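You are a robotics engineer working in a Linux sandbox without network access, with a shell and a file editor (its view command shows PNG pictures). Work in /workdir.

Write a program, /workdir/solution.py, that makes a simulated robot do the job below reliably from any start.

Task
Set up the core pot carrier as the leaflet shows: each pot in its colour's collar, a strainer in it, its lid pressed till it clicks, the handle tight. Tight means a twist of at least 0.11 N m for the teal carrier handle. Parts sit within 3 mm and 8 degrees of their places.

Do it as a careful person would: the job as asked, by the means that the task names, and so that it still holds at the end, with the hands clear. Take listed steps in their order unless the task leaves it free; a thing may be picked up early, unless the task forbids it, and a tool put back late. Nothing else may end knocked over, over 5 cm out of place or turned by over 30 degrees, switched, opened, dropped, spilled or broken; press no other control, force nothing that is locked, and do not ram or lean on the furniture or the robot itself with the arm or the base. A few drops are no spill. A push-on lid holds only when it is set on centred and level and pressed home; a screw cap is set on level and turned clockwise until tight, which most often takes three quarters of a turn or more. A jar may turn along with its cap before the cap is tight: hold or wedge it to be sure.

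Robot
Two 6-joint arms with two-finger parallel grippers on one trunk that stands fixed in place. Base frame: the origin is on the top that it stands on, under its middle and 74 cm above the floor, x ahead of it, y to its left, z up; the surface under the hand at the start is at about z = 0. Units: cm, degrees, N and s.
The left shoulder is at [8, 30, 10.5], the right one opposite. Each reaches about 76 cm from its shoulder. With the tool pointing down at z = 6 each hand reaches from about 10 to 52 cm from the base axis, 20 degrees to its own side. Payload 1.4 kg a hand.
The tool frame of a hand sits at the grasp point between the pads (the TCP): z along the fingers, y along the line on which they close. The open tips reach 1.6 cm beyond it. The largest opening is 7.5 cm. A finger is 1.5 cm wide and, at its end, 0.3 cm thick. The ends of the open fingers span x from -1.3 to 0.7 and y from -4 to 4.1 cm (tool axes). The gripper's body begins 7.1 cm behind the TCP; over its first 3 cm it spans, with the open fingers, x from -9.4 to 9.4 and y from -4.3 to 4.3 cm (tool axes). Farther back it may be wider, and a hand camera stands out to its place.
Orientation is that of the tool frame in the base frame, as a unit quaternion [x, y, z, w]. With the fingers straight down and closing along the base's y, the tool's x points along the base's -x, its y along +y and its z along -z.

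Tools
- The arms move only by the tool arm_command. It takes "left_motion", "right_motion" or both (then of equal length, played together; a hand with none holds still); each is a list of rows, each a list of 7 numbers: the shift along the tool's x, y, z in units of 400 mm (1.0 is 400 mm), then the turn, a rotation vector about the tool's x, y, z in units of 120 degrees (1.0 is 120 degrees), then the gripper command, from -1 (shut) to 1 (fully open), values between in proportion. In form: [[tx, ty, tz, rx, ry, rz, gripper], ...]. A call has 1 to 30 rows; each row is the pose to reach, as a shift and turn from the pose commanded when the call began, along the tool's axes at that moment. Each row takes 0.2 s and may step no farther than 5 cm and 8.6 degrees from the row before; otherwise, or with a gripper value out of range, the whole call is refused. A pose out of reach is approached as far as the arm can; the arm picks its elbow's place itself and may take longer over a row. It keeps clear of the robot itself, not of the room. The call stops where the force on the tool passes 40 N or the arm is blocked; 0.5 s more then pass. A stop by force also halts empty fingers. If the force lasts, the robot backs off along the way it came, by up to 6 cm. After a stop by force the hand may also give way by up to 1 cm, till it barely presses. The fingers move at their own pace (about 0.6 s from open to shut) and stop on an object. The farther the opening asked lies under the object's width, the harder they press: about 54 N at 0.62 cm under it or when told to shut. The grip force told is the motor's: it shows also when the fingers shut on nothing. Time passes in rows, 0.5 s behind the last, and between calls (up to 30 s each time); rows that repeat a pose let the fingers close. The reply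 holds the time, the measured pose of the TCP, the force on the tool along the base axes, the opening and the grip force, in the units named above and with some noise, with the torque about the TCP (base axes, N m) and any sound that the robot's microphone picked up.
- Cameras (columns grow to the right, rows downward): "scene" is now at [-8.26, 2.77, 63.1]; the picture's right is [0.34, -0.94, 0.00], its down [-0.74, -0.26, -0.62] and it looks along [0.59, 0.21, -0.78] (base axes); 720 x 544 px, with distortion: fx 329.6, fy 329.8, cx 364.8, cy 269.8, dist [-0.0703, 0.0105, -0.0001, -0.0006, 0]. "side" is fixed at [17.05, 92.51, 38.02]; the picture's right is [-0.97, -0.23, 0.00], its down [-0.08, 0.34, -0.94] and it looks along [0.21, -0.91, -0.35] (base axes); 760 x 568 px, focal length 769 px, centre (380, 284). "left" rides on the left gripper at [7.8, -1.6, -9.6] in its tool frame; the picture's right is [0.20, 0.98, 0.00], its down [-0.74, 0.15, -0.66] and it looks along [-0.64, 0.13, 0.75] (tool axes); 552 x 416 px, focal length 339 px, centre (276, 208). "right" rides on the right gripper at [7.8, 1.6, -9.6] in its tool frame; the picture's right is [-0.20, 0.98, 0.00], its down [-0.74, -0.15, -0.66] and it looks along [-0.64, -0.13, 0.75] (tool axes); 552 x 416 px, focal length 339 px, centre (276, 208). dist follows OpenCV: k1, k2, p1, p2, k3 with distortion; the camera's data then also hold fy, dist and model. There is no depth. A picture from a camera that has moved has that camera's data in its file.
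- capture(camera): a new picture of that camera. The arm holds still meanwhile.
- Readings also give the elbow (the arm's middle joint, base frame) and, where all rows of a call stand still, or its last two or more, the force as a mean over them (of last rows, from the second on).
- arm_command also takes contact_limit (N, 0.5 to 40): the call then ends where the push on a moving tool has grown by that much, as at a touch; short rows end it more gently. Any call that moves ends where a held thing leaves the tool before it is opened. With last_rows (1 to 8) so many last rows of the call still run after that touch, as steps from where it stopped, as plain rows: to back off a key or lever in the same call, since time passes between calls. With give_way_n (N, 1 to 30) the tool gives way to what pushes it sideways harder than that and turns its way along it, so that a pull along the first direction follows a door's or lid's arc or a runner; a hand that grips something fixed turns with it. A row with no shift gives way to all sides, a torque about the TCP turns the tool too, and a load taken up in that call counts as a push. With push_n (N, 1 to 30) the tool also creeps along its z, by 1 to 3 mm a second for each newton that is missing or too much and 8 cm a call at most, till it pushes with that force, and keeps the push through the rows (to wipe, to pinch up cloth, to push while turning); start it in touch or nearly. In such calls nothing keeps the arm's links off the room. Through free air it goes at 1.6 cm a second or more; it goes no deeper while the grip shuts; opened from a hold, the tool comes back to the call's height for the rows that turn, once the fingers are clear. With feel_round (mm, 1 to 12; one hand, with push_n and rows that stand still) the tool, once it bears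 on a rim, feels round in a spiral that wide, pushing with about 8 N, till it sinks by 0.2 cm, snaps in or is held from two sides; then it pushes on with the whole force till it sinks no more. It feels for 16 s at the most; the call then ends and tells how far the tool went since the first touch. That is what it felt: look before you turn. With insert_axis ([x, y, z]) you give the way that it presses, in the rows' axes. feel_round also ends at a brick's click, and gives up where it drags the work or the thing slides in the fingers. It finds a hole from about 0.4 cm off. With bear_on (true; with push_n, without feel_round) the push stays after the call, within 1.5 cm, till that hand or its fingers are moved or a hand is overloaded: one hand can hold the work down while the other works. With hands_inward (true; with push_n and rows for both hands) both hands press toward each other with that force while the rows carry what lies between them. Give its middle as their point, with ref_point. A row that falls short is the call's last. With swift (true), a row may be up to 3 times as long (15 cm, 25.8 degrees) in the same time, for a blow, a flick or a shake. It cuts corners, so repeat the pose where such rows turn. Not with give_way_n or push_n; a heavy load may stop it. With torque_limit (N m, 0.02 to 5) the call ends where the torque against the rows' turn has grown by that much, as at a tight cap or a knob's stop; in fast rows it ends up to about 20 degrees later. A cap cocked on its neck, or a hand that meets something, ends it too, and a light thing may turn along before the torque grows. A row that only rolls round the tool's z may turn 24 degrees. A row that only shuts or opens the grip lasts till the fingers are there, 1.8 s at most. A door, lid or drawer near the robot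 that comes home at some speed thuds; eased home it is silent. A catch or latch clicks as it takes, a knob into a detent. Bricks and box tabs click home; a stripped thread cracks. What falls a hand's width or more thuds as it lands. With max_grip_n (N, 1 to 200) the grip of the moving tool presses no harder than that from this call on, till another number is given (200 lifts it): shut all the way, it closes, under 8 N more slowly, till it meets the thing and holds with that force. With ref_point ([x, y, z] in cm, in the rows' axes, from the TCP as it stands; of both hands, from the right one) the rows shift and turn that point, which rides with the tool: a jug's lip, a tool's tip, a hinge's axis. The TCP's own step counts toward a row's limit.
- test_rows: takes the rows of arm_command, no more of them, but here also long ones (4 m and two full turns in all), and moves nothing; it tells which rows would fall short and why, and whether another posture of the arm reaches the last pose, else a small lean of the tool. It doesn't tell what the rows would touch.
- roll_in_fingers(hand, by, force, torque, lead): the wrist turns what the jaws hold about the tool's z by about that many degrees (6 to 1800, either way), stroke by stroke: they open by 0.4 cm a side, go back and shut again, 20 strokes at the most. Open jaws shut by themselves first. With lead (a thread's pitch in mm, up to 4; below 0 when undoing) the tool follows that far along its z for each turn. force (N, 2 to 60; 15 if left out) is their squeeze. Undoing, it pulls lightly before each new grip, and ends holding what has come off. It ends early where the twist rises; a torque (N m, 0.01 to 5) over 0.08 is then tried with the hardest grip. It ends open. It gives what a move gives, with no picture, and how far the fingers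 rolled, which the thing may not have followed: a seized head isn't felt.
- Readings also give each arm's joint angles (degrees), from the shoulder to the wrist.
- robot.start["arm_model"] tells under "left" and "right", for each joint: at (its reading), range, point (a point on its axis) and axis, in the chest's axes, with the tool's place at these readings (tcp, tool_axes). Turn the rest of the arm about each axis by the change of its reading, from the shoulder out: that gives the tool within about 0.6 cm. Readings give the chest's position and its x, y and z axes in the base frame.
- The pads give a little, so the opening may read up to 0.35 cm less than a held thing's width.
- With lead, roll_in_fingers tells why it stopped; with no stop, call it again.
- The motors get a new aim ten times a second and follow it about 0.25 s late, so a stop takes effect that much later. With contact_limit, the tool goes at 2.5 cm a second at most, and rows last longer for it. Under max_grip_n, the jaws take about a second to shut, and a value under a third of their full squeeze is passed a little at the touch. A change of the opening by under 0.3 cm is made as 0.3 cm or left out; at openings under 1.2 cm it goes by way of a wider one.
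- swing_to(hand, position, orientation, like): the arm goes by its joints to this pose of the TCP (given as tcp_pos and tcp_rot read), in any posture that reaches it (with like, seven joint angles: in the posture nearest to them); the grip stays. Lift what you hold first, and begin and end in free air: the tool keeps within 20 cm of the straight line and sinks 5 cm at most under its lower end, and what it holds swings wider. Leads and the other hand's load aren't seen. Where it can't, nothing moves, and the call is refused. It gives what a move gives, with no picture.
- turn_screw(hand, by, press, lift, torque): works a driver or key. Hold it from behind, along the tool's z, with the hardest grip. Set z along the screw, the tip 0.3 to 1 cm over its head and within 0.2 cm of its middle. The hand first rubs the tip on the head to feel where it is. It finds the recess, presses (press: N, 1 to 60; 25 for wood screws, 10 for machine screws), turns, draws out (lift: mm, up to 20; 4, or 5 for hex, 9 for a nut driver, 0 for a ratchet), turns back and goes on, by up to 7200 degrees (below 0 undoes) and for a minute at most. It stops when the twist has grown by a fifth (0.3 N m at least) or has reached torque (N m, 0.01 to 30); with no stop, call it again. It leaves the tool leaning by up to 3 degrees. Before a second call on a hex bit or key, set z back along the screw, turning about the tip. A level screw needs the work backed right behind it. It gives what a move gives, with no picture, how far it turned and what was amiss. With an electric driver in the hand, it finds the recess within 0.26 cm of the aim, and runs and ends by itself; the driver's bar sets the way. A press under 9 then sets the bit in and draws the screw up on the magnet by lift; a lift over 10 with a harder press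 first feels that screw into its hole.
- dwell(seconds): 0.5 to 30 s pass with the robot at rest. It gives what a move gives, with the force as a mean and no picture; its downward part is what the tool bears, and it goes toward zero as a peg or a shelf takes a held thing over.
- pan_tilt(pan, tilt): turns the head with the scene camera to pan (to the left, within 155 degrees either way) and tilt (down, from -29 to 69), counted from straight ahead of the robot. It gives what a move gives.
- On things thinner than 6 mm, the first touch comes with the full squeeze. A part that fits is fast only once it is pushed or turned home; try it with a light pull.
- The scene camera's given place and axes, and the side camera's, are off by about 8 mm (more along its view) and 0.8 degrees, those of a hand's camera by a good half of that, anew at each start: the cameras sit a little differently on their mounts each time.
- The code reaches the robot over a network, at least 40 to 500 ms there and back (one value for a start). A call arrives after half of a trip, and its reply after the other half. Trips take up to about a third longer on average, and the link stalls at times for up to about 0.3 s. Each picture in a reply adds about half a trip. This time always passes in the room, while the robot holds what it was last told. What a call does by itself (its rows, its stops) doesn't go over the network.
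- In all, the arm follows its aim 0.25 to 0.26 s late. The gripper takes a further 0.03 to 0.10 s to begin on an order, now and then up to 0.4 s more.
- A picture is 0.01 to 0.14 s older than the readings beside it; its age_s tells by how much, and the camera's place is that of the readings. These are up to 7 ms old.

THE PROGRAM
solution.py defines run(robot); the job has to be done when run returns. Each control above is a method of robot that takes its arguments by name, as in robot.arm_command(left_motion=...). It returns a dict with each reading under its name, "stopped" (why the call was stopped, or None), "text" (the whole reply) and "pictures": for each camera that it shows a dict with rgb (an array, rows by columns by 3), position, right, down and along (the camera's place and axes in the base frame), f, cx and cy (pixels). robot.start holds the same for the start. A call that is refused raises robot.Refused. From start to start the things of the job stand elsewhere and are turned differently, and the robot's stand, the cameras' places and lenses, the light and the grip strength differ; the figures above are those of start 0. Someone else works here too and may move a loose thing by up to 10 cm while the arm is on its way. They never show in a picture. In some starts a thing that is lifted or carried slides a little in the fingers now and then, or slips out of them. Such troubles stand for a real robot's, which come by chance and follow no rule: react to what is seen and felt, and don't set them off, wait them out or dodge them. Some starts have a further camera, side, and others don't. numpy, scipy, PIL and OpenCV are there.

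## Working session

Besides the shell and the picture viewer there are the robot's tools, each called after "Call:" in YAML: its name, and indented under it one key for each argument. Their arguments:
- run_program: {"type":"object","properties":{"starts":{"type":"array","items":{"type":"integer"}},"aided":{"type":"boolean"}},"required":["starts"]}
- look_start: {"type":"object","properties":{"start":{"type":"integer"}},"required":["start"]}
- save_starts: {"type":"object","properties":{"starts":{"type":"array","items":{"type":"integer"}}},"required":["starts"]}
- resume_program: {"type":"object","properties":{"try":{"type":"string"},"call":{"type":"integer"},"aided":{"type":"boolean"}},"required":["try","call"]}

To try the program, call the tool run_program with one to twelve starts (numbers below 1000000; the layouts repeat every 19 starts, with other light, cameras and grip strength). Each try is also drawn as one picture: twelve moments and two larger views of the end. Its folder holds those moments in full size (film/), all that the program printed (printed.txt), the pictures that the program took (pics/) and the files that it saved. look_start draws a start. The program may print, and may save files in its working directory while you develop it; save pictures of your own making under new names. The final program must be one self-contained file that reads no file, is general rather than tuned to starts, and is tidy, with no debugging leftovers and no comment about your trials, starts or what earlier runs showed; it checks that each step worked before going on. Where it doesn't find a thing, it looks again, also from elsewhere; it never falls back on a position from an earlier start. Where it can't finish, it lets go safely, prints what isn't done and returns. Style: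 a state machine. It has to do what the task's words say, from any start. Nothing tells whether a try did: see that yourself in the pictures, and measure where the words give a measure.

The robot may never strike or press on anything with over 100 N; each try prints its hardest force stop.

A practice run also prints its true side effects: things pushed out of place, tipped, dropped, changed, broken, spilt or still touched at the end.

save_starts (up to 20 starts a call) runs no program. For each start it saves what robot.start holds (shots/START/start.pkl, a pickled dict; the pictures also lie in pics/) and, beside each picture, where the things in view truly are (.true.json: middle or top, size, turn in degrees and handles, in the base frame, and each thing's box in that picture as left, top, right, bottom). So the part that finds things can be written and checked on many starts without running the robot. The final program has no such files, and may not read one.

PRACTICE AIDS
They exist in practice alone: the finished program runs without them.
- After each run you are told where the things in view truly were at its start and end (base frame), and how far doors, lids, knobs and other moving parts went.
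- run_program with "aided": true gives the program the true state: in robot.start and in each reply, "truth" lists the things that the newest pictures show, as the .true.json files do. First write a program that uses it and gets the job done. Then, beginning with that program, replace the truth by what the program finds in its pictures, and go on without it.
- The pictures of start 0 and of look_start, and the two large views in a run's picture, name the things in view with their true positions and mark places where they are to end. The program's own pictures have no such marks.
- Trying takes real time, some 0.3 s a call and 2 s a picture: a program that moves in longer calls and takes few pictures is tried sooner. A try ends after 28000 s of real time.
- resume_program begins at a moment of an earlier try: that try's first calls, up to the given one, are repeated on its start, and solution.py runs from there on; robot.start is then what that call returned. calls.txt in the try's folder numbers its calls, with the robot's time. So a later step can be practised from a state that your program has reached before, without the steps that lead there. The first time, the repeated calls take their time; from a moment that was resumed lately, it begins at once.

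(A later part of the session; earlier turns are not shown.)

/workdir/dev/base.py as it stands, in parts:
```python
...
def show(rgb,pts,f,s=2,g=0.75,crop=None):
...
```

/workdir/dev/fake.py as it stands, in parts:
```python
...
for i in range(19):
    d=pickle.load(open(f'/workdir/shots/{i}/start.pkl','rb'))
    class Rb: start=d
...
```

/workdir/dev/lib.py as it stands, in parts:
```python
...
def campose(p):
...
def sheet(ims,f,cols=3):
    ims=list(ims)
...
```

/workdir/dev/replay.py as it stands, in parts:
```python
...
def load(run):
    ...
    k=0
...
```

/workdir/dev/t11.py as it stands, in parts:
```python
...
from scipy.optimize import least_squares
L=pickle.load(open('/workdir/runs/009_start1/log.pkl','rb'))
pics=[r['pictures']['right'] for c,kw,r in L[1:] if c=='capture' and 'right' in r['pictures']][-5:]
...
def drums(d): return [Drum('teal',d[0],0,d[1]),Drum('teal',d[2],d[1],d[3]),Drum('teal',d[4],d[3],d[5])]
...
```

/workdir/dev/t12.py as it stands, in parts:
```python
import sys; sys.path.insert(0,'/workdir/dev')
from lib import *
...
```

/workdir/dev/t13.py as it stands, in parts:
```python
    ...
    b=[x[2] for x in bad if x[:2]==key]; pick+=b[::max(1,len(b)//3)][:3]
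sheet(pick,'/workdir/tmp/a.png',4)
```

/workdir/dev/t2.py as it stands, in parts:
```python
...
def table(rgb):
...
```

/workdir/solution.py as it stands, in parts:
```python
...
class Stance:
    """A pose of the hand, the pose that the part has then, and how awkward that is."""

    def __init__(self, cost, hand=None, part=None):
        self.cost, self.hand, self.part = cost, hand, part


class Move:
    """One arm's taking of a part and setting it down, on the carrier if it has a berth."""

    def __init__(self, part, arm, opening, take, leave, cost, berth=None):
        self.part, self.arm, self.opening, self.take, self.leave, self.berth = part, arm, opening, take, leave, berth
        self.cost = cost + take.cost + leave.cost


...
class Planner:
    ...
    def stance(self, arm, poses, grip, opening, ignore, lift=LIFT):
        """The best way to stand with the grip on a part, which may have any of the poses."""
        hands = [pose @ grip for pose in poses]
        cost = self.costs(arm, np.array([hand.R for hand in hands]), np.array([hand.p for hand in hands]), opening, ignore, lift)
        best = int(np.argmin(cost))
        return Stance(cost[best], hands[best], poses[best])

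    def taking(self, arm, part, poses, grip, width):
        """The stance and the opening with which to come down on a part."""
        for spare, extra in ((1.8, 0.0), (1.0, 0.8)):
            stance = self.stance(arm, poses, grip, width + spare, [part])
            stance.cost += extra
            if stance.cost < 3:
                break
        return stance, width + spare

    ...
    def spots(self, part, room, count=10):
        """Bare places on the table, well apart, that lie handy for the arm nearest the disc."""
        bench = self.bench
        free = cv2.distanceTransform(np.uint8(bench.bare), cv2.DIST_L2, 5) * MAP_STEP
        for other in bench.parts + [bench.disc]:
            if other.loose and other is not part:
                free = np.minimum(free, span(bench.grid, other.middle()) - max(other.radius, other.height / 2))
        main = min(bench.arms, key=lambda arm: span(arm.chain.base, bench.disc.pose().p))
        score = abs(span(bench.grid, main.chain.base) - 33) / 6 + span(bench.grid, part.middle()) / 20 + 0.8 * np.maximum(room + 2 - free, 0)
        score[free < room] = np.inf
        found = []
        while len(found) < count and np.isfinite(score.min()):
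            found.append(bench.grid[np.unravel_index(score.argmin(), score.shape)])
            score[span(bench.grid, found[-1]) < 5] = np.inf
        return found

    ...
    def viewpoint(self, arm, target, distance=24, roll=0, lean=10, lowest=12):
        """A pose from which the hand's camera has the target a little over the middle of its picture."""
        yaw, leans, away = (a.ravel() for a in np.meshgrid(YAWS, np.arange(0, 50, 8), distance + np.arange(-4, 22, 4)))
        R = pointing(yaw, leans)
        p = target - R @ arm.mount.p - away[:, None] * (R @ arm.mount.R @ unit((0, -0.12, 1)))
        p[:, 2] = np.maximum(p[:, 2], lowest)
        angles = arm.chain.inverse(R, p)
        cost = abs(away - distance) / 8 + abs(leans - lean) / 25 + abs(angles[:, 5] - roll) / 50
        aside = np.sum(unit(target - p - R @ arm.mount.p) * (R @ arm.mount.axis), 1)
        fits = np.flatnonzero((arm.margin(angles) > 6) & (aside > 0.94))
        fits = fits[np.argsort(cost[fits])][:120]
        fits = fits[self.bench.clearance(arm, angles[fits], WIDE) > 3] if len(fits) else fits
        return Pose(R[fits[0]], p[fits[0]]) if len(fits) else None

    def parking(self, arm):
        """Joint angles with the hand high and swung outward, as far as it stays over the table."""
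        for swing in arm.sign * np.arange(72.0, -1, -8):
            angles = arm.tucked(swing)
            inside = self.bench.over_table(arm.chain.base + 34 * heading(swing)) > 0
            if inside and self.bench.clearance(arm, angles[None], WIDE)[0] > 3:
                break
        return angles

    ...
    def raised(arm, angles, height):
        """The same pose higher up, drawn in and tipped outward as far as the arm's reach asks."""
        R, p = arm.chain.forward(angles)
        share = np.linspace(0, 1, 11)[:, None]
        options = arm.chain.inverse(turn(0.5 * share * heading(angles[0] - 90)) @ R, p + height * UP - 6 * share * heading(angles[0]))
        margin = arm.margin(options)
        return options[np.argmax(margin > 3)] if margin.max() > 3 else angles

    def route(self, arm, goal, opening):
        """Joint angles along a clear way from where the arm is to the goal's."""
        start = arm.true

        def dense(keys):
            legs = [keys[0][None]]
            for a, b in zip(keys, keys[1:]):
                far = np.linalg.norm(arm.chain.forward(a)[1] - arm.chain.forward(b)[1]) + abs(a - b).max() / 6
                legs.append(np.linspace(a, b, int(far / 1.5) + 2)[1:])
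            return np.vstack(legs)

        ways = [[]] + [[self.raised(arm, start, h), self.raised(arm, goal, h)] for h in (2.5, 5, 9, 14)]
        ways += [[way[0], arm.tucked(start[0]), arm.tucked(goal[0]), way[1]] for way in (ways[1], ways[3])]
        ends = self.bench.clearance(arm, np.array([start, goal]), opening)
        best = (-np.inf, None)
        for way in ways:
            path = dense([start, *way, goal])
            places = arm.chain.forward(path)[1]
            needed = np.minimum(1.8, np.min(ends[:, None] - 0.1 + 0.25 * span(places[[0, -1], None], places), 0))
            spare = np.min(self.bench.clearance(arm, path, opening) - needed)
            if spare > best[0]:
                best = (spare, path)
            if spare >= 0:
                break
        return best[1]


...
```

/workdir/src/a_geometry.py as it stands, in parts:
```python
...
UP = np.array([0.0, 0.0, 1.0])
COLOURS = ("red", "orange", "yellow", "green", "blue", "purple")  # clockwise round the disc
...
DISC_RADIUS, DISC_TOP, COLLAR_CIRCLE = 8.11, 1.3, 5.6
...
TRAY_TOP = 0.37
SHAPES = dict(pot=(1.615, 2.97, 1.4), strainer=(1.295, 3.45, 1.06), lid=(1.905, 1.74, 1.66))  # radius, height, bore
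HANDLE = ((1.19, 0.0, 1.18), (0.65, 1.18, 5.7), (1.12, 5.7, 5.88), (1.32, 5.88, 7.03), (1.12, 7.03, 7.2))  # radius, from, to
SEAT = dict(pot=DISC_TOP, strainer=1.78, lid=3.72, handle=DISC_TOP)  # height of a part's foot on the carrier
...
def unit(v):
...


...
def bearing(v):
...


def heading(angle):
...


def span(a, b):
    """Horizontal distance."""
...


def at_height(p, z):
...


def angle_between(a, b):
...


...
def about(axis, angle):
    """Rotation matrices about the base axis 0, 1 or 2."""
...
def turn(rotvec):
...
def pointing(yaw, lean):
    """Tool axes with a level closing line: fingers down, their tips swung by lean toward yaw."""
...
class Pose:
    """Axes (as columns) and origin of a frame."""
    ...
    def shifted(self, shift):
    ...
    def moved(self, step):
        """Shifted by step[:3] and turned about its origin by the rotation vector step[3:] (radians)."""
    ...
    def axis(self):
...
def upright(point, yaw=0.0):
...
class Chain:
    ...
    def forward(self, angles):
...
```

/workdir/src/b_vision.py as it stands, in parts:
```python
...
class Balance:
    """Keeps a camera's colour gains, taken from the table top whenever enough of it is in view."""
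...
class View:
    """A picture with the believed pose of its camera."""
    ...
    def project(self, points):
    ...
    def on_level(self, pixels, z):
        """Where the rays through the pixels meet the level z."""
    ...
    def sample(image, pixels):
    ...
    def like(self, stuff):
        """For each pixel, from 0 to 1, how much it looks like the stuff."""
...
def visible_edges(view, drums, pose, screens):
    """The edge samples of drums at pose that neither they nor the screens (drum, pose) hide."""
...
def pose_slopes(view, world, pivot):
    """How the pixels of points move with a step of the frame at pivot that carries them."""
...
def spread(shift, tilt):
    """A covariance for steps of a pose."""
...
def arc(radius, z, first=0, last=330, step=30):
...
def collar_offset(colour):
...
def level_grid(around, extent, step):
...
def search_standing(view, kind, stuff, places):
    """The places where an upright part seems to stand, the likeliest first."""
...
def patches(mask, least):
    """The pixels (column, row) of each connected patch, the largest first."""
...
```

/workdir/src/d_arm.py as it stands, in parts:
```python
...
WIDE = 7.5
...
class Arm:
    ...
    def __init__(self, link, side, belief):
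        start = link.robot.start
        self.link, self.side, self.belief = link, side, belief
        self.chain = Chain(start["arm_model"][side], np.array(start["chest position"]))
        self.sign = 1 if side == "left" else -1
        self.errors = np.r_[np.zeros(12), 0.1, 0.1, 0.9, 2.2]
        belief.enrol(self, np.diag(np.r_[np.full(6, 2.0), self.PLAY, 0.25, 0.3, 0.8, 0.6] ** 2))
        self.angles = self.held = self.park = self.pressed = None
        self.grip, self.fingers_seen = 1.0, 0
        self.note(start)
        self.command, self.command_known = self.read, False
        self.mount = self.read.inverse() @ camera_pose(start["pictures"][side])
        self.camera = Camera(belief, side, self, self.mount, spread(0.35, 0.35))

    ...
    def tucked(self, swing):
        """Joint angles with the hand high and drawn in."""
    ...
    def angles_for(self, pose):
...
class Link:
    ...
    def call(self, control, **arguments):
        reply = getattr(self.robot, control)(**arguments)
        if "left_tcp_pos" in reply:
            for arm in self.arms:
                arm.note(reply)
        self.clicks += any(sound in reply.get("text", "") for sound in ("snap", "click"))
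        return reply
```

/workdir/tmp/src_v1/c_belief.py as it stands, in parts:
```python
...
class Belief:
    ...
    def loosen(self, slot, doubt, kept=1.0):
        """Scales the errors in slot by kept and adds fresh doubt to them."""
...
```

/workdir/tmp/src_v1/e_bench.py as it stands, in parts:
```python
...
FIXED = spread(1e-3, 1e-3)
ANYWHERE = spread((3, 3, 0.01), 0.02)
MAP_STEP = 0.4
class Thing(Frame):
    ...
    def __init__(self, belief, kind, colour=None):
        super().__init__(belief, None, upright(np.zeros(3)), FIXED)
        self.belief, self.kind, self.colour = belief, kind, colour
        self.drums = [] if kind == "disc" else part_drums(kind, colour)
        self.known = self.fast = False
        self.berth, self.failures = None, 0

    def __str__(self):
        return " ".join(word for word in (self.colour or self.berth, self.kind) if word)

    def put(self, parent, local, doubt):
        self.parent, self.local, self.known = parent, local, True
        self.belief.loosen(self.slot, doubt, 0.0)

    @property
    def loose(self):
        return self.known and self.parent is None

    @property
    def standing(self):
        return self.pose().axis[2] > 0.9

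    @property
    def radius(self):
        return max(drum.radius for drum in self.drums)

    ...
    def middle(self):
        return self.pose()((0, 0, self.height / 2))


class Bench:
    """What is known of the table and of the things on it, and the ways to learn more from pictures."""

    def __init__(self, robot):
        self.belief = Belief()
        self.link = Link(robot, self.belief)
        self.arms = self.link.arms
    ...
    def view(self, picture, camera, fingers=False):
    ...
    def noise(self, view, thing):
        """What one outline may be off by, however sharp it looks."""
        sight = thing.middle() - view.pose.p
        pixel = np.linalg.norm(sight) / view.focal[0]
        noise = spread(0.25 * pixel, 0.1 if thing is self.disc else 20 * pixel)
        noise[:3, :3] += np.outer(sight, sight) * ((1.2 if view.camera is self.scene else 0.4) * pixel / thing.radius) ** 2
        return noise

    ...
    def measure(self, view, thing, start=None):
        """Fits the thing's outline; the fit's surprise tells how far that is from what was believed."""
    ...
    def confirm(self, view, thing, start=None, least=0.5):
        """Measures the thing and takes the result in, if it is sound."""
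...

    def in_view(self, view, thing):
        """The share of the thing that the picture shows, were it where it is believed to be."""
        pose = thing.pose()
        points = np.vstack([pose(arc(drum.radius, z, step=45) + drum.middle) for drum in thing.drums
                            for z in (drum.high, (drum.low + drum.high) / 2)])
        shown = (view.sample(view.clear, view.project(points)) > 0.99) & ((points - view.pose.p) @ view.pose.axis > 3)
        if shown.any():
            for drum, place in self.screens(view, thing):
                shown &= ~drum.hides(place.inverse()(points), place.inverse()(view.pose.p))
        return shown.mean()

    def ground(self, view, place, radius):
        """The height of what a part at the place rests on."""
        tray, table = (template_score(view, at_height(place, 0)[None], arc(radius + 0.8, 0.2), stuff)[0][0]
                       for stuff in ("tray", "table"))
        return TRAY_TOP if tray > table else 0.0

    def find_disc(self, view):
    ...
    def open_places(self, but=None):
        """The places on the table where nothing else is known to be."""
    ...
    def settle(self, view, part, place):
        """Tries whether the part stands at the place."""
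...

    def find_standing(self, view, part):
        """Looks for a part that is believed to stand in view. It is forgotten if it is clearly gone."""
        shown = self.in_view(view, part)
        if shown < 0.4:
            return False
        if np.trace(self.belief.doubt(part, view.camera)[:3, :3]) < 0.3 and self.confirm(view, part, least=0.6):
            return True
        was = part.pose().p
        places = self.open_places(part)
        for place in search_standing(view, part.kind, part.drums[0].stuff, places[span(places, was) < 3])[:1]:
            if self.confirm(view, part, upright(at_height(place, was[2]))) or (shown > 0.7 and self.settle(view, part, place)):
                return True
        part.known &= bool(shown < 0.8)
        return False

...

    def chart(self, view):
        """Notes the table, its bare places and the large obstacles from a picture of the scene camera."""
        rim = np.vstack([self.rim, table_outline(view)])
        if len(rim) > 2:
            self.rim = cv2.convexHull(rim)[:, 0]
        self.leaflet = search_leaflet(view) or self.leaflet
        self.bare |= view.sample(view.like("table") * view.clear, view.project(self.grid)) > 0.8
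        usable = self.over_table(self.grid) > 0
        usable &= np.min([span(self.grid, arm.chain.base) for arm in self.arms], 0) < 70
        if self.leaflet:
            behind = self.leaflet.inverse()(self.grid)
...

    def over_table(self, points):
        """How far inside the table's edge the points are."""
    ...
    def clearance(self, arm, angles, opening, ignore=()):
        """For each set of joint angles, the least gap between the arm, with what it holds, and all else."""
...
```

```bash
cd /workdir && python - <<'EOF'
import pickle
L=pickle.load(open('/workdir/runs/009_start1/log.pkl','rb'))
print({repr(r.get('heard')) for c,kw,r in L[1:]})
def sub(f,a,b,n=1):
    s=open(f).read(); assert s.count(a)>=1,(f,a); open(f,'w').write(s.replace(a,b) if n==0 else s.replace(a,b,n))
D='/workdir/src/d_arm.py'
sub(D,'self.clicks += any(sound in reply.get("text", "") for sound in ("snap", "click"))','self.clicks += any(sound in str(reply.get("heard")) for sound in ("snap", "click"))')
E='/workdir/src/e_bench.py'
sub(E,'''        self.known = self.fast = False
        self.berth, self.failures = None, 0
''','''        self.known = self.fast = False
        self.vague = kind == "handle"  # its posture has yet to be seen from close by
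        self.berth, self.tries = None, 0
''')
sub(E,'''    @property
    def standing(self):
        return self.pose().axis[2] > 0.9
''','''    @property
    def tilt(self):
        return angle_between(self.pose().axis, UP)
''')
sub(E,'''        return self.pose()((0, 0, self.height / 2))

''','''        return self.pose()((0, 0, self.height / 2))

    def resting(self, place, yaw, tilt):
        """Its pose when tipped by tilt toward yaw, with its middle over the place and its lowest edge on it."""
        R = about(2, yaw) @ about(1, tilt)
        lowest = min(z * R[2, 2] - drum.radius * abs(R[2, 0]) for drum in self.drums for z in (drum.low, drum.high))
        return Pose(R, place - at_height(R[:, 2] * self.height / 2, lowest))

''')
sub(E,'''        noise[:3, :3] += np.outer(sight, sight) * ((1.2 if view.camera is self.scene else 0.4) * pixel / thing.radius) ** 2
''','''        depth = 1.2 if view.camera is self.scene or thing.parent in self.arms else 0.4
        noise[:3, :3] += np.outer(sight, sight) * (depth * pixel / thing.radius) ** 2
''')
sub(E,'''    def in_view(self, view, thing):''','''    def recover(self, view, thing, extra, least=0.5):
        """Confirms a thing that may have shifted: extra is the doubt to add if it fits clearly better elsewhere."""
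        plain, local, P = self.measure(view, thing), thing.local, self.belief.P.copy()
        if plain.support < 0.85:
            self.belief.loosen(thing.slot, extra)
            doubt = self.belief.doubt(thing, view.camera)
            slopes = pose_slopes(view, thing.middle()[None], thing.pose().p)[0]
            inverse = np.linalg.inv(slopes @ doubt @ slopes.T)
            offsets = level_grid((0, 0), 60, 10).reshape(-1, 3)[:, :2]
            rarity = np.sum(offsets @ inverse * offsets, 1)
            offsets = offsets[np.argsort(rarity)[:min(21, np.sum(rarity < 8))]]
            fits = [self.measure(view, thing, thing.pose().moved(step)) for step in offsets @ inverse @ slopes @ doubt]
            best = max(fits, key=lambda fit: fit.merit - fit.surprise / 2)
            if best.merit > plain.merit + 0.15 * plain.count + 2 and self.confirm(view, thing, best.pose, least):
                return True
            thing.local, self.belief.P = local, P
        return self.confirm(view, thing, least=least - 0.1)

    def in_view(self, view, thing):''')
s=open(E).read(); i=s.index('    def find_standing('); j=s.index('    def chart(')
s=s[:i]+'''    def find_again(self, view, part):
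        """Looks for a loose part where it is believed to be. It is forgotten if it is clearly gone."""
        shown = self.in_view(view, part)
        if shown < 0.4:
            return False
        if part.vague:
            return shown > 0.8 and self.rummage(view, part, part.middle(), 5)
        if np.trace(self.belief.doubt(part, view.camera)[:3, :3]) < 0.3 and self.confirm(view, part, least=0.6):
            return True
        was = part.pose().p
        if part.kind in SHAPES and part.tilt < 4 and was[2] < 1:
            places = self.open_places(part)
            for place in search_standing(view, part.kind, part.drums[0].stuff, places[span(places, was) < 3])[:1]:
                if self.confirm(view, part, upright(at_height(place, was[2]))) or (shown > 0.7 and self.settle(view, part, place)):
                    return True
        elif self.recover(view, part, spread((0.7, 0.7, 0.1), 3), 0.6):
            return True
        part.known &= bool(shown < 0.8)
        return False

    def blobs(self, view, part):
        """Middles and long directions of the patches on the table that may be the part, the largest first."""
        stuff = part.drums[0].stuff
        mask = cv2.morphologyEx(np.uint8(view.like(stuff) * view.clear > 0.5), cv2.MORPH_CLOSE, np.ones((3, 3), np.uint8))
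        for other in self.parts + [self.disc]:
            for drum in other.drums if other.known and other is not part else ():
                if drum.stuff == stuff or (drum.stuff, stuff) == ("disc", "strainer"):
                    rims = np.vstack([arc(drum.radius + 0.15, z, step=20) for z in (drum.low, drum.high)]) + drum.middle
                    if np.min((other.pose()(rims) - view.pose.p) @ view.pose.axis) > 2:
                        cv2.fillConvexPoly(mask, cv2.convexHull(np.int32(view.project(other.pose()(rims)))), 0)
        side_area = sum(2 * drum.radius * (drum.high - drum.low) for drum in part.drums)
        for pixels in patches(cv2.morphologyEx(mask, cv2.MORPH_OPEN, np.ones((3, 3), np.uint8)), 25)[:12]:
            places = view.on_level(pixels, part.radius + TRAY_TOP / 2)[:, :2]
            middle = at_height(places.mean(0), 0)
            area = len(pixels) * (np.linalg.norm(middle - view.pose.p) / view.focal[0]) ** 2
            if 0.35 < area / side_area < 3.5 and span(self.places, middle).min(initial=9) < 1:
                yield middle, bearing(np.linalg.eigh(np.cov(places.T))[1][:, 1])

    def rummage(self, view, part, around=None, within=np.inf):
        """Looks for a part in whatever posture it may rest; it stays vague if it is seen from afar only."""
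        before, options = (part.known, part.local, self.belief.P.copy()), []
        for middle, along in self.blobs(view, part):
            if around is None or span(middle, around) < within:
                place = at_height(middle, self.ground(view, middle, part.radius + 0.5))
                for yaw, tilt in [(0, 0), (0, 180)] + [(along + yaw, 90) for yaw in range(0, 360, 30 if part.kind in SHAPES else 180)]:
                    pose = part.resting(place, yaw, tilt)
                    doubt = spread((1.2, 1.2, 0.3), (4, 4, 15)) if tilt == 90 or place[2] > 1 else ANYWHERE
                    part.put(None, pose, doubt)
                    fit = self.measure(view, part)
                    options.append((fit.merit - fit.surprise, pose, doubt, fit.pose))
        if options:
            _, pose, doubt, found = max(options, key=lambda option: option[0])
            part.put(None, pose, doubt)
            close = np.linalg.norm(part.middle() - view.pose.p) < 36 and self.in_view(view, part) > 0.85
            if self.confirm(view, part, found, 0.55 if close else 0.35):
                part.vague = not close
                return True
        part.known, part.local, self.belief.P = before
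        part.known &= around is None
        return False

    def discover(self, view):
        """Looks all over the picture for the parts whose places aren't known."""
        for part in self.parts:
            if part.vague and not part.known:
                self.rummage(view, part)
        missing = [part for part in self.parts if not part.known and not part.vague]
        for kind, stuff in dict.fromkeys((part.kind, part.drums[0].stuff) for part in missing if part.kind in SHAPES):
            wanted = [part for part in missing if part.drums[0].stuff == stuff]
            for place in search_standing(view, kind, stuff, self.open_places()):
                if wanted and self.settle(view, wanted[0], place):
                    wanted.pop(0)

    def sweep(self, view):
        """Updates all loose things from the picture; gives the parts that it showed where they were expected."""
        if not self.disc.known or self.in_view(view, self.disc) > 0.5:
            self.find_disc(view)
        loose = sorted((part for part in self.parts if part.loose), key=lambda part: np.linalg.norm(part.middle() - view.pose.p))
        found = [part for part in loose if self.find_again(view, part)]
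        for part in loose:
            part.vague |= part.kind == "handle" and not part.known
        if self.disc.known:
            self.discover(view)
        return found

'''+s[j:]
s=s.replace('''        """The height of what a part at the place rests on."""
''','''        """The height of what a part at the place rests on."""
        if self.disc.known and span(place, self.disc.pose().p) < DISC_RADIUS:
            return DISC_TOP
''')
open(E,'w').write(s)
EOF
cat > src/f_plan.py <<'EOF'
# ---------------------------------------------------------------------------------------------- planning

LIFT = 4.0  # how high the hand hovers over a place
TIP_HEIGHT = dict(pot=1.5, strainer=2.5, lid=0.7, handle=5.75)  # of the fingertips over an upright part's foot
YAWS = np.arange(0.0, 360, 10)
SEAT_LEANS = {12: 0.0, 6: 0.15, 18: 0.3, 0: 0.5, 24: 1.2}  # leans of the hand, and what each costs
SCREW_LEANS = {0: 0.0, 6: 0.5, 12: 1.0, 20: 2.0}
# The hand's lean as it takes a part and as it leaves it, and what that costs; the part tips by the difference.
SHIFTS = ((12, 12, 0.0), (4, 4, 0.1), (20, 20, 0.2), (28, 28, 0.6), (36, 36, 1.5), (42, 42, 2.5))
HANDLE_TURNS = ((38, -52, 0.0), (30, -60, 0.1), (44, -46, 0.1), (-24, 66, 0.5), (-18, 72, 0.8))
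PART_TURNS = ((44, -22, 0.0), (-22, 44, 0.0), (38, -20, 0.5), (-18, 40, 0.5))


def hold(height, lean, depth=0.0):
    """The hand's pose in the frame of a part whose axis passes, at a height, depth behind the fingertips."""
    R = pointing(0.0, lean)
    return Pose(R, UP * height - R @ (-0.1, 0, 1.6 - depth))


def grip_on(part, tilt, lean, turning):
    """The hold on a part that rests with a tilt of 0, 90 or 180 either way, for a hand with that lean."""
    if tilt == 0:
        return hold(TIP_HEIGHT[part.kind], lean)
    if part.kind == "handle" and (turning or abs(tilt) == 90):
        return hold(np.mean(HANDLE[3][1:]), tilt + lean, 0.5)
    return hold(part.height / 2, tilt + lean, 0.3)


def all_round(place):
    return [upright(place, yaw) for yaw in YAWS]


def level_frames(pose, height, tilt):
    """The frames with a level y axis and about that tilt which describe a round part at the pose."""
    if abs(tilt) == 90:
        sense = np.sign(tilt)
        return [Pose(about(2, bearing(sense * pose.axis)) @ about(1, sense * angle_between(pose.axis, UP)), pose.p)]
    foot = pose((0, 0, height / 2)) - UP * height / 2 * np.cos(np.radians(tilt))
    return [Pose(about(2, yaw) @ about(1, tilt), foot) for yaw in YAWS]


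def posture(tilt):
    return 90 * int(round(tilt / 90))


class Stance:
    """A pose of the hand, the pose that the part has then, and how awkward that is."""

    def __init__(self, cost, hand=None, part=None):
        self.cost, self.hand, self.part, self.stroke = cost, hand, part, 0.0


class Move:
    """One arm's taking of a part and setting it down, on the carrier if it has a berth."""

    def __init__(self, part, arm, opening, take, leave, cost, berth=None):
        self.part, self.arm, self.opening, self.take, self.leave, self.berth = part, arm, opening, take, leave, berth
        self.cost = cost + take.cost + leave.cost


def cheapest(options):
    return min((option for option in options if option and np.isfinite(option.cost)), key=lambda option: option.cost, default=None)


class Planner:
    def __init__(self, bench):
        self.bench = bench

    def costs(self, arm, poses, grip, opening, ignore, lift=LIFT):
        """How awkward the grip is on a part at each of the poses, together with the way up from there."""
        R = np.array([pose.R for pose in poses])
        R, p = R @ grip.R, np.array([pose.p for pose in poses]) + R @ grip.p
        low, high = arm.chain.inverse(R, p), arm.chain.inverse(R, p + lift * UP)
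        margin = np.minimum(arm.margin(low), arm.margin(high))
        cost, fits = np.full(len(p), np.inf), margin > 2
        if fits.any():
            gap = np.minimum(*(self.bench.clearance(arm, angles[fits], opening, ignore) for angles in (low, high)))
            cost[fits] = np.where(gap > 0.15, 0.5 / np.clip(gap, 0.15, 3), np.inf) + 5 / np.minimum(margin[fits], 30)
        return cost + 0.3 * (low[:, 5] / 90) ** 2

    def stance(self, arm, poses, grip, opening, ignore, lift=LIFT, extra=0.0):
        """The best way to stand with the grip on a part, which may have any of the poses."""
        cost = self.costs(arm, poses, grip, opening, ignore, lift) + extra
        best = int(np.argmin(cost))
        return Stance(cost[best], poses[best] @ grip, poses[best])

    def taking(self, arm, part, poses, grip):
        """The stance and the opening with which to come down on a part."""
        for spare, extra in ((1.8, 0.0), (1.0, 0.8)):
            stance = self.stance(arm, poses, grip, 2 * part.radius + spare, [part], extra=extra)
            if stance.cost < 3:
                break
        return stance, 2 * part.radius + spare

    def leaving(self, arm, part, grip, berth, foot):
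        """The stance in which a part is seated; for the handle, the one that begins the best stroke."""
        below = [part] + [other for other in self.bench.parts if other.berth == berth]
        if part.kind != "handle":
            return self.stance(arm, all_round(foot), grip, 2 * part.radius + 0.7, below)
        poses = all_round(foot)
        cost, stances = self.costs(arm, poses, grip, 2 * part.radius + 1.4, below, 1.3), []
        for steps in (12, 9, 6, 4):
            total = np.mean([np.roll(cost, k) for k in range(steps + 1)], 0) + 12 / steps
            best = int(np.argmin(total))
            stances.append(Stance(total[best], poses[best] @ grip, poses[best]))
            stances[-1].stroke = YAWS[steps]
        return min(stances, key=lambda stance: stance.cost)

    def seating(self, part, pose, berth, foot):
        """The best move of a part that stands at the pose straight to its seat, where its foot is to be."""
        moves = []
        for arm in self.bench.arms:
            for lean, cost in (SCREW_LEANS if part.kind == "handle" else SEAT_LEANS).items():
                grip = grip_on(part, 0, lean, False)
                leave = self.leaving(arm, part, grip, berth, foot)
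                if np.isfinite(leave.cost):
                    take, opening = self.taking(arm, part, level_frames(pose, part.height, 0), grip)
                    moves.append(Move(part, arm, opening, take, leave, cost, berth))
        return cheapest(moves)

    def spots(self, part, count=24):
        """Bare places on the table, well apart, that lie handy for the arm nearest the disc."""
        bench, room = self.bench, max(part.radius, part.height / 2) + 1.5
        free = cv2.distanceTransform(np.uint8(bench.bare), cv2.DIST_L2, 5) * MAP_STEP
        free = np.minimum(free, bench.over_table(bench.grid) - 4)
        for other in bench.parts + [bench.disc]:
            if other.loose and other is not part:
                free = np.minimum(free, span(bench.grid, other.middle()) - max(other.radius, other.height / 2))
        main = min(bench.arms, key=lambda arm: span(arm.chain.base, bench.disc.pose().p))
        score = abs(span(bench.grid, main.chain.base) - 32) / 6 + span(bench.grid, part.middle()) / 20
        score += np.where(free < room, np.inf, 0.8 * np.maximum(room + 2 - free, 0))
        for _ in range(count):
            if np.isfinite(score.min()):
                spot = bench.grid[np.unravel_index(score.argmin(), score.shape)]
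                score[span(bench.grid, spot) < 4.5] = np.inf
                yield spot

    def onward(self, part, spot, tilt, berth, foot):
        """For each yaw, how awkward the next move is of a part that is left on the spot with that tilt."""
        if posture(tilt) == 0:
            move = self.seating(part, upright(spot), berth, foot)
            return move.cost if move else 12.0
        costs = []
        for arm in self.bench.arms:
            for take, leave, cost in HANDLE_TURNS if part.kind == "handle" else PART_TURNS:
                rest = abs(posture(tilt)) * np.sign(leave - take)
                poses = [part.resting(spot, yaw + 180 * (rest * tilt < 0), rest) for yaw in YAWS]
                costs.append(cost + self.costs(arm, poses, grip_on(part, rest, take, True), 2 * part.radius + 1.8, [part]))
        return np.min(costs, 0) + 5.0

    def transfer(self, part, leans, berth, foot):
        """The best move of a part to a bare place, with any of the pairs of leans, from where it can go on."""
        ways, moves, rest = [], [], posture(part.tilt)
        for arm in self.bench.arms:
            for take, leave, cost in leans:
                for tilt in {rest * np.sign(leave - take)} if leave != take else {rest, -rest}:
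                    grip = grip_on(part, tilt, take, leave != take)
                    stance, opening = self.taking(arm, part, level_frames(part.pose(), part.height, tilt), grip)
                    if np.isfinite(stance.cost):
                        ways.append((stance.cost + cost, arm, grip, stance, opening, cost, tilt + take - leave))
        ways = sorted(ways, key=lambda way: way[0])[:5]
        for spot in self.spots(part) if ways else ():
            onward, found = {}, []
            for _, arm, grip, stance, opening, cost, tilt in ways:
                poses = [part.resting(spot, yaw, tilt) for yaw in YAWS]
                if np.isfinite(self.costs(arm, poses, grip, opening, [part]).min()):
                    if posture(tilt) not in onward:
                        onward[posture(tilt)] = self.onward(part, spot, tilt, berth, foot)
                    leave = self.stance(arm, poses, grip, opening, [part], extra=onward[posture(tilt)])
                    found.append(Move(part, arm, opening, stance, leave, cost))
            moves += [cheapest(found)] if cheapest(found) else []
            if len(moves) >= 4 and cheapest(moves).cost < 4 + 2 * len(moves):
                break
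        return cheapest(moves)

    def next_move(self, part, berth, foot):
        """The move that brings a loose part to its seat, or nearer to that."""
        if posture(part.tilt) == 0:
            move, good = self.seating(part, part.pose(), berth, foot), 4.5
        else:
            move, good = self.transfer(part, HANDLE_TURNS if part.kind == "handle" else PART_TURNS, berth, foot), 9.0
        if move and move.cost < good:
            return move
        return cheapest([move, self.transfer(part, SHIFTS, berth, foot)])

    def putting_away(self, arm, part):
        """The stance in which a held part can be left on a bare place, as upright as the hand's hold allows."""
        grip = part.local.inverse()
        lean = np.degrees(np.arctan2(grip.axis[0], -grip.axis[2]))
        for tilt in sorted((0, 90, -90, 180, -180), key=lambda tilt: abs(lean - tilt - 10))[:2]:
            for spot in self.spots(part):
                stance = self.stance(arm, [part.resting(spot, yaw, tilt) for yaw in YAWS], grip, 2 * part.radius + 1.8, [part])
                if np.isfinite(stance.cost):
                    return stance
        return None

    def pressing(self, lid):
        """The move of shut fingertips onto the middle of a lid."""
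        below = [part for part in self.bench.parts if part.berth == lid.berth]
        stances = [(arm, cost, self.stance(arm, all_round(lid.pose().p), hold(lid.height, lean), 0.0, below, 2.5))
                   for arm in self.bench.arms for lean, cost in SEAT_LEANS.items()]
        return cheapest(Move(lid, arm, 0.0, stance, stance, cost + 1.5 * (arm.angles is not None and abs(arm.true - arm.park).max() < 8),
                             lid.berth) for arm, cost, stance in stances)

    def viewpoint(self, arm, target, distance=24, roll=0, lean=10, lowest=12):
        """A pose from which the hand's camera has the target a little over the middle of its picture."""
        yaw, leans, away = (a.ravel() for a in np.meshgrid(YAWS, np.arange(0, 50, 8), distance + np.arange(-4, 22, 4)))
        R = pointing(yaw, leans)
        p = target - R @ arm.mount.p - away[:, None] * (R @ arm.mount.R @ unit((0, -0.12, 1)))
        p[:, 2] = np.maximum(p[:, 2], lowest)
        angles = arm.chain.inverse(R, p)
        cost = abs(away - distance) / 8 + abs(leans - lean) / 25 + abs(angles[:, 5] - roll) / 50
        aside = np.sum(unit(target - p - R @ arm.mount.p) * (R @ arm.mount.axis), 1)
        fits = np.flatnonzero((arm.margin(angles) > 6) & (aside > 0.94))
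        fits = fits[np.argsort(cost[fits])][:200]
        fits = fits[self.bench.clearance(arm, angles[fits], WIDE) > 3] if len(fits) else fits
        return Pose(R[fits[0]], p[fits[0]]) if len(fits) else None

    def parking(self, arm):
        """Joint angles with the hand high and swung outward, as far as it stays over the table."""
        for swing in arm.sign * np.arange(72.0, -1, -8):
            angles = arm.tucked(swing)
            inside = self.bench.over_table(arm.chain.base + 34 * heading(swing)) > 0
            if inside and self.bench.clearance(arm, angles[None], WIDE)[0] > 3:
                break
        return angles

    @staticmethod
    def raised(arm, angles, height):
        """The same pose higher up, drawn in and tipped outward as far as the arm's reach asks."""
        R, p = arm.chain.forward(angles)
        share = np.linspace(0, 1, 11)[:, None]
        options = arm.chain.inverse(turn(0.5 * share * heading(angles[0] - 90)) @ R, p + height * UP - 6 * share * heading(angles[0]))
        margin = arm.margin(options)
        return options[np.argmax(margin > 3)] if margin.max() > 3 else angles

    def route(self, arm, goal, opening):
        """Joint angles along a clear way from where the arm is to the goal's."""
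        start = arm.true

        def dense(keys):
            legs = [keys[0][None]]
            for a, b in zip(keys, keys[1:]):
                far = np.linalg.norm(arm.chain.forward(a)[1] - arm.chain.forward(b)[1]) + abs(a - b).max() / 6
                legs.append(np.linspace(a, b, int(far / 1.5) + 2)[1:])
            return np.vstack(legs)

        ways = [[]] + [[self.raised(arm, start, h), self.raised(arm, goal, h)] for h in (2.5, 5, 9, 14)]
        ways += [[way[0], arm.tucked(start[0]), arm.tucked(goal[0]), way[1]] for way in (ways[1], ways[3])]
        ends = self.bench.clearance(arm, np.array([start, goal]), opening)
        best = (-np.inf, None)
        for way in ways:
            path = dense([start, *way, goal])
            places = arm.chain.forward(path)[1]
            needed = np.minimum(1.8, np.min(ends[:, None] - 0.1 + 0.25 * span(places[[0, -1], None], places), 0))
            spare = np.min(self.bench.clearance(arm, path, opening) - needed)
            if spare > best[0]:
                best = (spare, path)
            if spare >= 0:
                break
        return best[1]
EOF
cat > dev/t14.py <<'EOF'
# handle detection in the start pictures + dry planning of the handle's moves
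import sys; sys.path.insert(0,'/workdir/dev')
from lib import *
ims=[]
for i in range(19):
    d=pickle.load(open(f'/workdir/shots/{i}/start.pkl','rb'))
    class Rb: start=d
    B=Bench(Rb); P=Planner(B); v=B.view(d['pictures']['scene'],B.scene); B.chart(v); t=time.time(); B.sweep(v); H=B.parts[-1]
    for a in B.arms: a.park=P.parking(a)
    print(i,'r disc %.0f'%min(span(a.chain.base,B.disc.pose().p) for a in B.arms),H.known,H.middle().round(1),'yaw %.0f tilt %.0f'%(bearing(H.pose().axis),H.tilt),end=' ')
    if not H.known: print(); continue
    c=np.clip(v.project(H.middle()).astype(int),40,(680,504)); ims.append(show(d['pictures']['scene']['rgb'],[visible_edges(v,H.drums,H.pose(),())[1]],None,3,crop=(c[0]-40,c[1]-40,c[0]+40,c[1]+40)))
    for k,q in enumerate(B.parts[:-1]):
        q.put(B.disc,upright(at_height(collar_offset(COLOURS[k%6]),SEAT[q.kind])),FIXED); q.berth=COLOURS[k%6]
    H0=H.pose()
    for flip in (0,1):
        H.local=H0 if not flip else Pose(H0.R@about(0,180),H0((0,0,7.2))); t=time.time()
        for n in range(4):
            m=P.next_move(H,'middle',at_height(B.disc.pose().p,1.3))
            if not m: print('XX',end=''); break
            print('%s%.1f(%d/%d r%d)'%(m.arm.side[0],m.cost,angle_between(m.take.hand.axis,-UP)+.5,angle_between(m.leave.hand.axis,-UP)+.5,span(m.leave.part.p,m.arm.chain.base)),end='')
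            if m.berth: print('s%d'%m.leave.stroke,end=''); break
            H.local=m.leave.part
        print(' %.1fs |'%(time.time()-t),end=' ')
    print()
sheet(ims,'/workdir/tmp/a.png',7)
EOF
mv src/g_job.py tmp/g_old.py; python dev/t14.py
```

```text
{"'snap'", 'None'}
0 r disc 35 True [16.8 -9.7  1.4] yaw -122 tilt 89 r6.6(11/12 r37)r3.4(38/52 r35)l2.2(0/0 r34)s120 2.4s | l3.5(39/52 r28)l2.2(0/0 r34)s120 0.8s | 
1 r disc 27 False [0.  0.  3.6] yaw 0 tilt 0 
2 r disc 34 False [0.  0.  3.6] yaw 0 tilt 0 
3 r disc 27 False [0.  0.  3.6] yaw 0 tilt 0 
4 r disc 23 True [ -0.8 -46.9   1.4] yaw -34 tilt 90 r3.7(24/66 r27)r2.1(0/0 r23)s120 0.7s | r4.2(30/60 r27)r2.1(0/0 r23)s120 0.8s | 
5 r disc 25 False [0.  0.  3.6] yaw 0 tilt 0 
6 r disc 37 True [ 24.8 -14.5   1.8] yaw 29 tilt 88 r6.6(14/12 r22)l3.5(38/52 r29)l2.3(0/0 r36)s120 2.5s | r3.7(32/60 r35)l2.3(0/0 r36)s120 0.7s | 
7 r disc 27 True [ 11.4 -46.2   1.2] yaw 170 tilt 92 r3.9(26/66 r27)r2.1(0/0 r27)s120 1.0s | r3.8(22/66 r27)r2.1(0/0 r27)s120 0.7s | 
8 r disc 17 True [  6.7 -47.9   1.3] yaw -62 tilt 91 r4.1(25/66 r27)r2.1(0/0 r16)s120 0.8s | XX 0.2s | 
9 r disc 22 True [  0.9 -46.3   1.4] yaw 118 tilt 89 r3.9(29/60 r32)r2.1(0/0 r22)s120 0.8s | r3.9(25/66 r31)r2.1(0/0 r22)s120 0.8s | 
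10 r disc 25 False [0.  0.  3.6] yaw 0 tilt 0 
11 r disc 32 False [0.  0.  3.6] yaw 0 tilt 0 
12 r disc 34 False [0.  0.  3.6] yaw 0 tilt 0 
13 r disc 42 False [0.  0.  3.6] yaw 0 tilt 0 
14 r disc 29 False [0.  0.  3.6] yaw 0 tilt 0 
15 r disc 37 True [ 26.2 -20.2   1.8] yaw -100 tilt 88 XX 0.2s | l3.3(40/52 r27)l2.3(0/0 r36)s120 1.0s | 
16 r disc 28 False [0.  0.  3.6] yaw 0 tilt 0 
17 r disc 40 False [0.  0.  3.6] yaw 0 tilt 0 
18 r disc 25 False [0.  0.  3.6] yaw 0 tilt 0 
```

View /workdir/tmp/a.png

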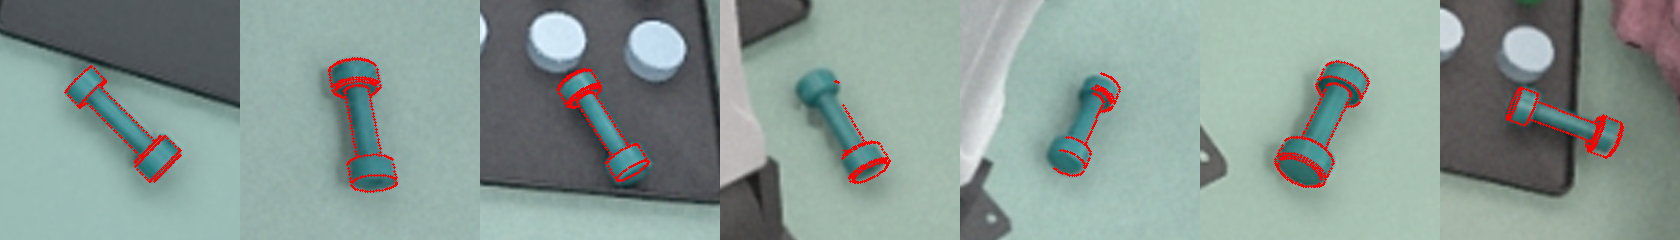

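```bash
cd /workdir && cat > dev/t15.py <<'EOF'
import sys; sys.path.insert(0,'/workdir/dev')
from lib import *
for i,flip in ((8,1),(15,0)):
    d=pickle.load(open(f'/workdir/shots/{i}/start.pkl','rb'))
    class Rb: start=d
    B=Bench(Rb); P=Planner(B); v=B.view(d['pictures']['scene'],B.scene); B.chart(v); B.sweep(v); H=B.parts[-1]
    for a in B.arms: a.park=P.parking(a)
    for k,q in enumerate(B.parts[:-1]):
        q.put(B.disc,upright(at_height(collar_offset(COLOURS[k%6]),SEAT[q.kind])),FIXED); q.berth=COLOURS[k%6]
    H0=H.pose(); H.local=H0 if not flip else Pose(H0.R@about(0,180),H0((0,0,7.2))); arm=B.arms[1]; print(i,B.cloth,arm.chain.limits.tolist())
    for tilt in (90,-90):
        for lean in (-12,4,12,28):
            h=level_frames(H.pose(),7.2,tilt)[0]@grip_on(H,tilt,lean,False); a=np.array([arm.angles_for(h),arm.angles_for(h.shifted(4*UP))])
            print(tilt,lean,a[0].round(),arm.margin(a).round(),B.clearance(arm,a,4.4,[H]).round(1))
EOF
python dev/t15.py
```

```text
8 None [[-148.0, 173.0], [-88.0, 118.0], [27.75503984990972, 175.0], [-88.0, 88.0], [-88.0, 88.0], [-118.0, 118.0]]
90 -12 [-116.  -43.  100.  173.   -9.  127.] [-9. -9.] [-1.7 -1.5]
90 4 [-98. -28. 106. 184.   3. 144.] [-26. -26.] [-0.3  0.6]
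90 12 [-93. -20. 110. 191.   7. 150.] [-32. -32.] [1.  1.6]
90 28 [-85.  -3. 117. 207.  11. 160.] [-42. -42.] [1.2 3.4]
-90 -12 [-82.   1. 119. 192.   4. -19.] [28. 18.] [1.5 2.3]
-90 4 [-87. -16. 111. 177.  -1. -25.] [34. 25.] [-0.1  1.1]
-90 12 [-91. -25. 108. 170.  -5. -28.] [29. 29.] [-1.   0.4]
-90 28 [-102.  -42.  100.  159.  -17.  -37.] [21. 29.] [-1.3 -1.2]
15 (array([ 35.214, -31.791,   4.   ]), np.float64(10.002076812435076)) [[-148.0, 173.0], [-88.0, 118.0], [27.751325207522328, 175.0], [-88.0, 88.0], [-88.0, 88.0], [-118.0, 118.0]]
90 -12 [ -1. -15. 113. 178. -10. 100.] [18. 18.] [-3.1 -0.8]
90 4 [ 13. -12. 111. 182.   6. 114.] [4. 4.] [-2.   0.1]
90 12 [ 20.  -8. 111. 187.  12. 121.] [-3. -3.] [-1.4  0.4]
90 28 [ 30.   3. 115. 201.  22. 135.] [-17. -17.] [-0.2  0.7]
-90 -12 [ 36.   6. 117. 190.  10. -43.] [28. 19.] [-0.1  0.6]
-90 4 [ 27.  -6. 112. 179.  -2. -52.] [35. 25.] [-1.1  0.6]
-90 12 [ 22. -10. 111. 175.  -8. -57.] [38. 28.] [-1.7  0.4]
-90 28 [  9. -17. 110. 171. -24. -68.] [35. 31.] [-2.7 -0.5]
```

View /workdir/shots/15/pics/000_scene.png

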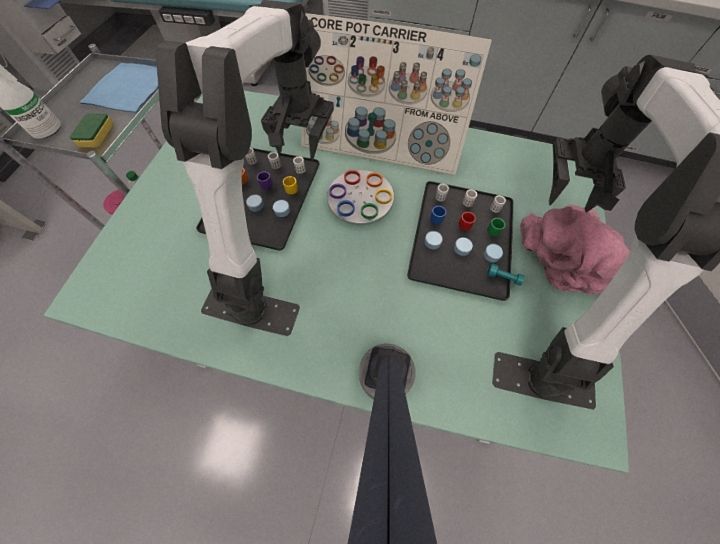

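```bash
cd /workdir && cat > dev/t16.py <<'EOF'
import sys; sys.path.insert(0,'/workdir/dev')
from lib import *
ims=[]
for i in range(19):
    d=pickle.load(open(f'/workdir/shots/{i}/start.pkl','rb'))
    class Rb: start=d
    B=Bench(Rb); v=B.view(d['pictures']['scene'],B.scene); B.chart(v)
    if not B.cloth or 'side' not in d['pictures']: print(i,B.cloth and (B.cloth[0].round(),round(B.cloth[1],1))); continue
    p=d['pictures']['side']
    class C: balance=Balance(); pose=staticmethod(lambda:campose(p))
    s=View(p,C); g=level_grid(B.cloth[0],16,0.4).reshape(-1,3); out=[]
    for z in range(0,16,1):
        q=g+z*UP; m=(v.sample(v.like('cloth'),v.project(q))>0.5)&(s.sample(s.like('cloth'),s.project(q))>0.5); out.append(round(float(np.sqrt(m.sum()*.16/np.pi)),1))
    print(i,B.cloth[0].round(),round(B.cloth[1],1),out)
    c=np.clip(s.project(B.cloth[0]).astype(int),100,(660,468)); ims.append(show(p['rgb'],[s.project(B.cloth[0]*(1,1,0)+np.arange(0,15,2)[:,None]*UP)],None,2,crop=(c[0]-100,c[1]-100,c[0]+100,c[1]+100)))
sheet(ims,'/workdir/tmp/a.png',4)
EOF
python dev/t16.py
```

```text
0 [ 36. -34.   4.] 10.7 [11.5, 11.7, 11.6, 11.4, 11.1, 10.7, 10.2, 9.9, 9.6, 9.3, 8.8, 8.2, 7.1, 5.6, 4.0, 2.4]
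1 [ 33. -70.   4.] 10.0 [0.0, 0.0, 0.4, 1.4, 2.2, 2.9, 3.5, 4.0, 4.5, 4.8, 5.2, 5.5, 5.6, 5.6, 4.9, 3.8]
2 None
3 [ 33. -71.   4.] 9.8 [0.0, 0.0, 0.0, 0.0, 0.3, 0.8, 1.3, 1.8, 2.2, 2.7, 3.1, 3.6, 4.1, 4.4, 4.5, 4.4]
4 None
5 [ 34. -70.   4.] 9.1 [0.0, 0.0, 1.0, 2.2, 3.2, 4.1, 4.7, 5.1, 5.5, 5.8, 6.1, 6.4, 6.5, 6.0, 5.1, 3.8]
6 [ 36. -33.   4.] 8.9 [10.5, 10.7, 10.6, 10.4, 10.0, 9.4, 8.8, 8.3, 7.9, 7.4, 6.7, 5.9, 4.7, 3.5, 2.2, 0.6]
7 [ 32. -68.   4.] 8.7 [3.0, 4.1, 5.0, 5.8, 6.4, 6.9, 7.2, 7.5, 7.7, 7.8, 7.7, 7.0, 6.0, 4.9, 3.6, 2.3]
8 None
9 [ 29. -73.   4.] 11.7 [0.0, 1.6, 2.8, 3.6, 4.3, 5.0, 5.4, 5.7, 6.0, 6.1, 6.3, 6.2, 6.0, 5.7, 5.0, 3.8]
10 None
11 [ 34. -70.   4.] 8.6 [5.1, 4.6, 3.9, 3.1, 2.1, 1.2, 0.2, 0.0, 0.0, 0.0, 0.0, 0.0, 0.0, 0.0, 0.0, 0.0]
12 [ 35. -72.   4.] 8.7 [0.0, 0.0, 0.0, 0.0, 1.1, 2.1, 2.5, 3.1, 3.5, 3.9, 4.4, 4.9, 5.2, 5.4, 5.6, 5.0]
13 None
14 [ 34. -69.   4.] 8.3 [0.0, 0.0, 0.7, 2.1, 3.4, 4.4, 5.2, 5.8, 6.2, 6.6, 6.8, 6.9, 6.3, 5.2, 3.9, 2.4]
15 [ 35. -32.   4.] 10.0 [9.7, 10.2, 10.3, 10.0, 9.4, 8.7, 8.0, 7.2, 6.6, 6.8, 7.1, 7.0, 6.6, 5.6, 4.1, 2.3]
16 [ 30. -70.   4.] 12.1 [4.0, 4.5, 4.9, 5.2, 5.5, 5.7, 5.8, 5.9, 6.0, 6.0, 6.0, 5.8, 5.5, 5.2, 4.8, 4.4]
17 None
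18 [ 39. -61.   4.] 5.5 [5.6, 6.2, 6.7, 7.1, 7.4, 7.3, 7.2, 7.1, 6.9, 6.8, 6.7, 6.5, 6.5, 6.3, 6.1, 5.9]
```

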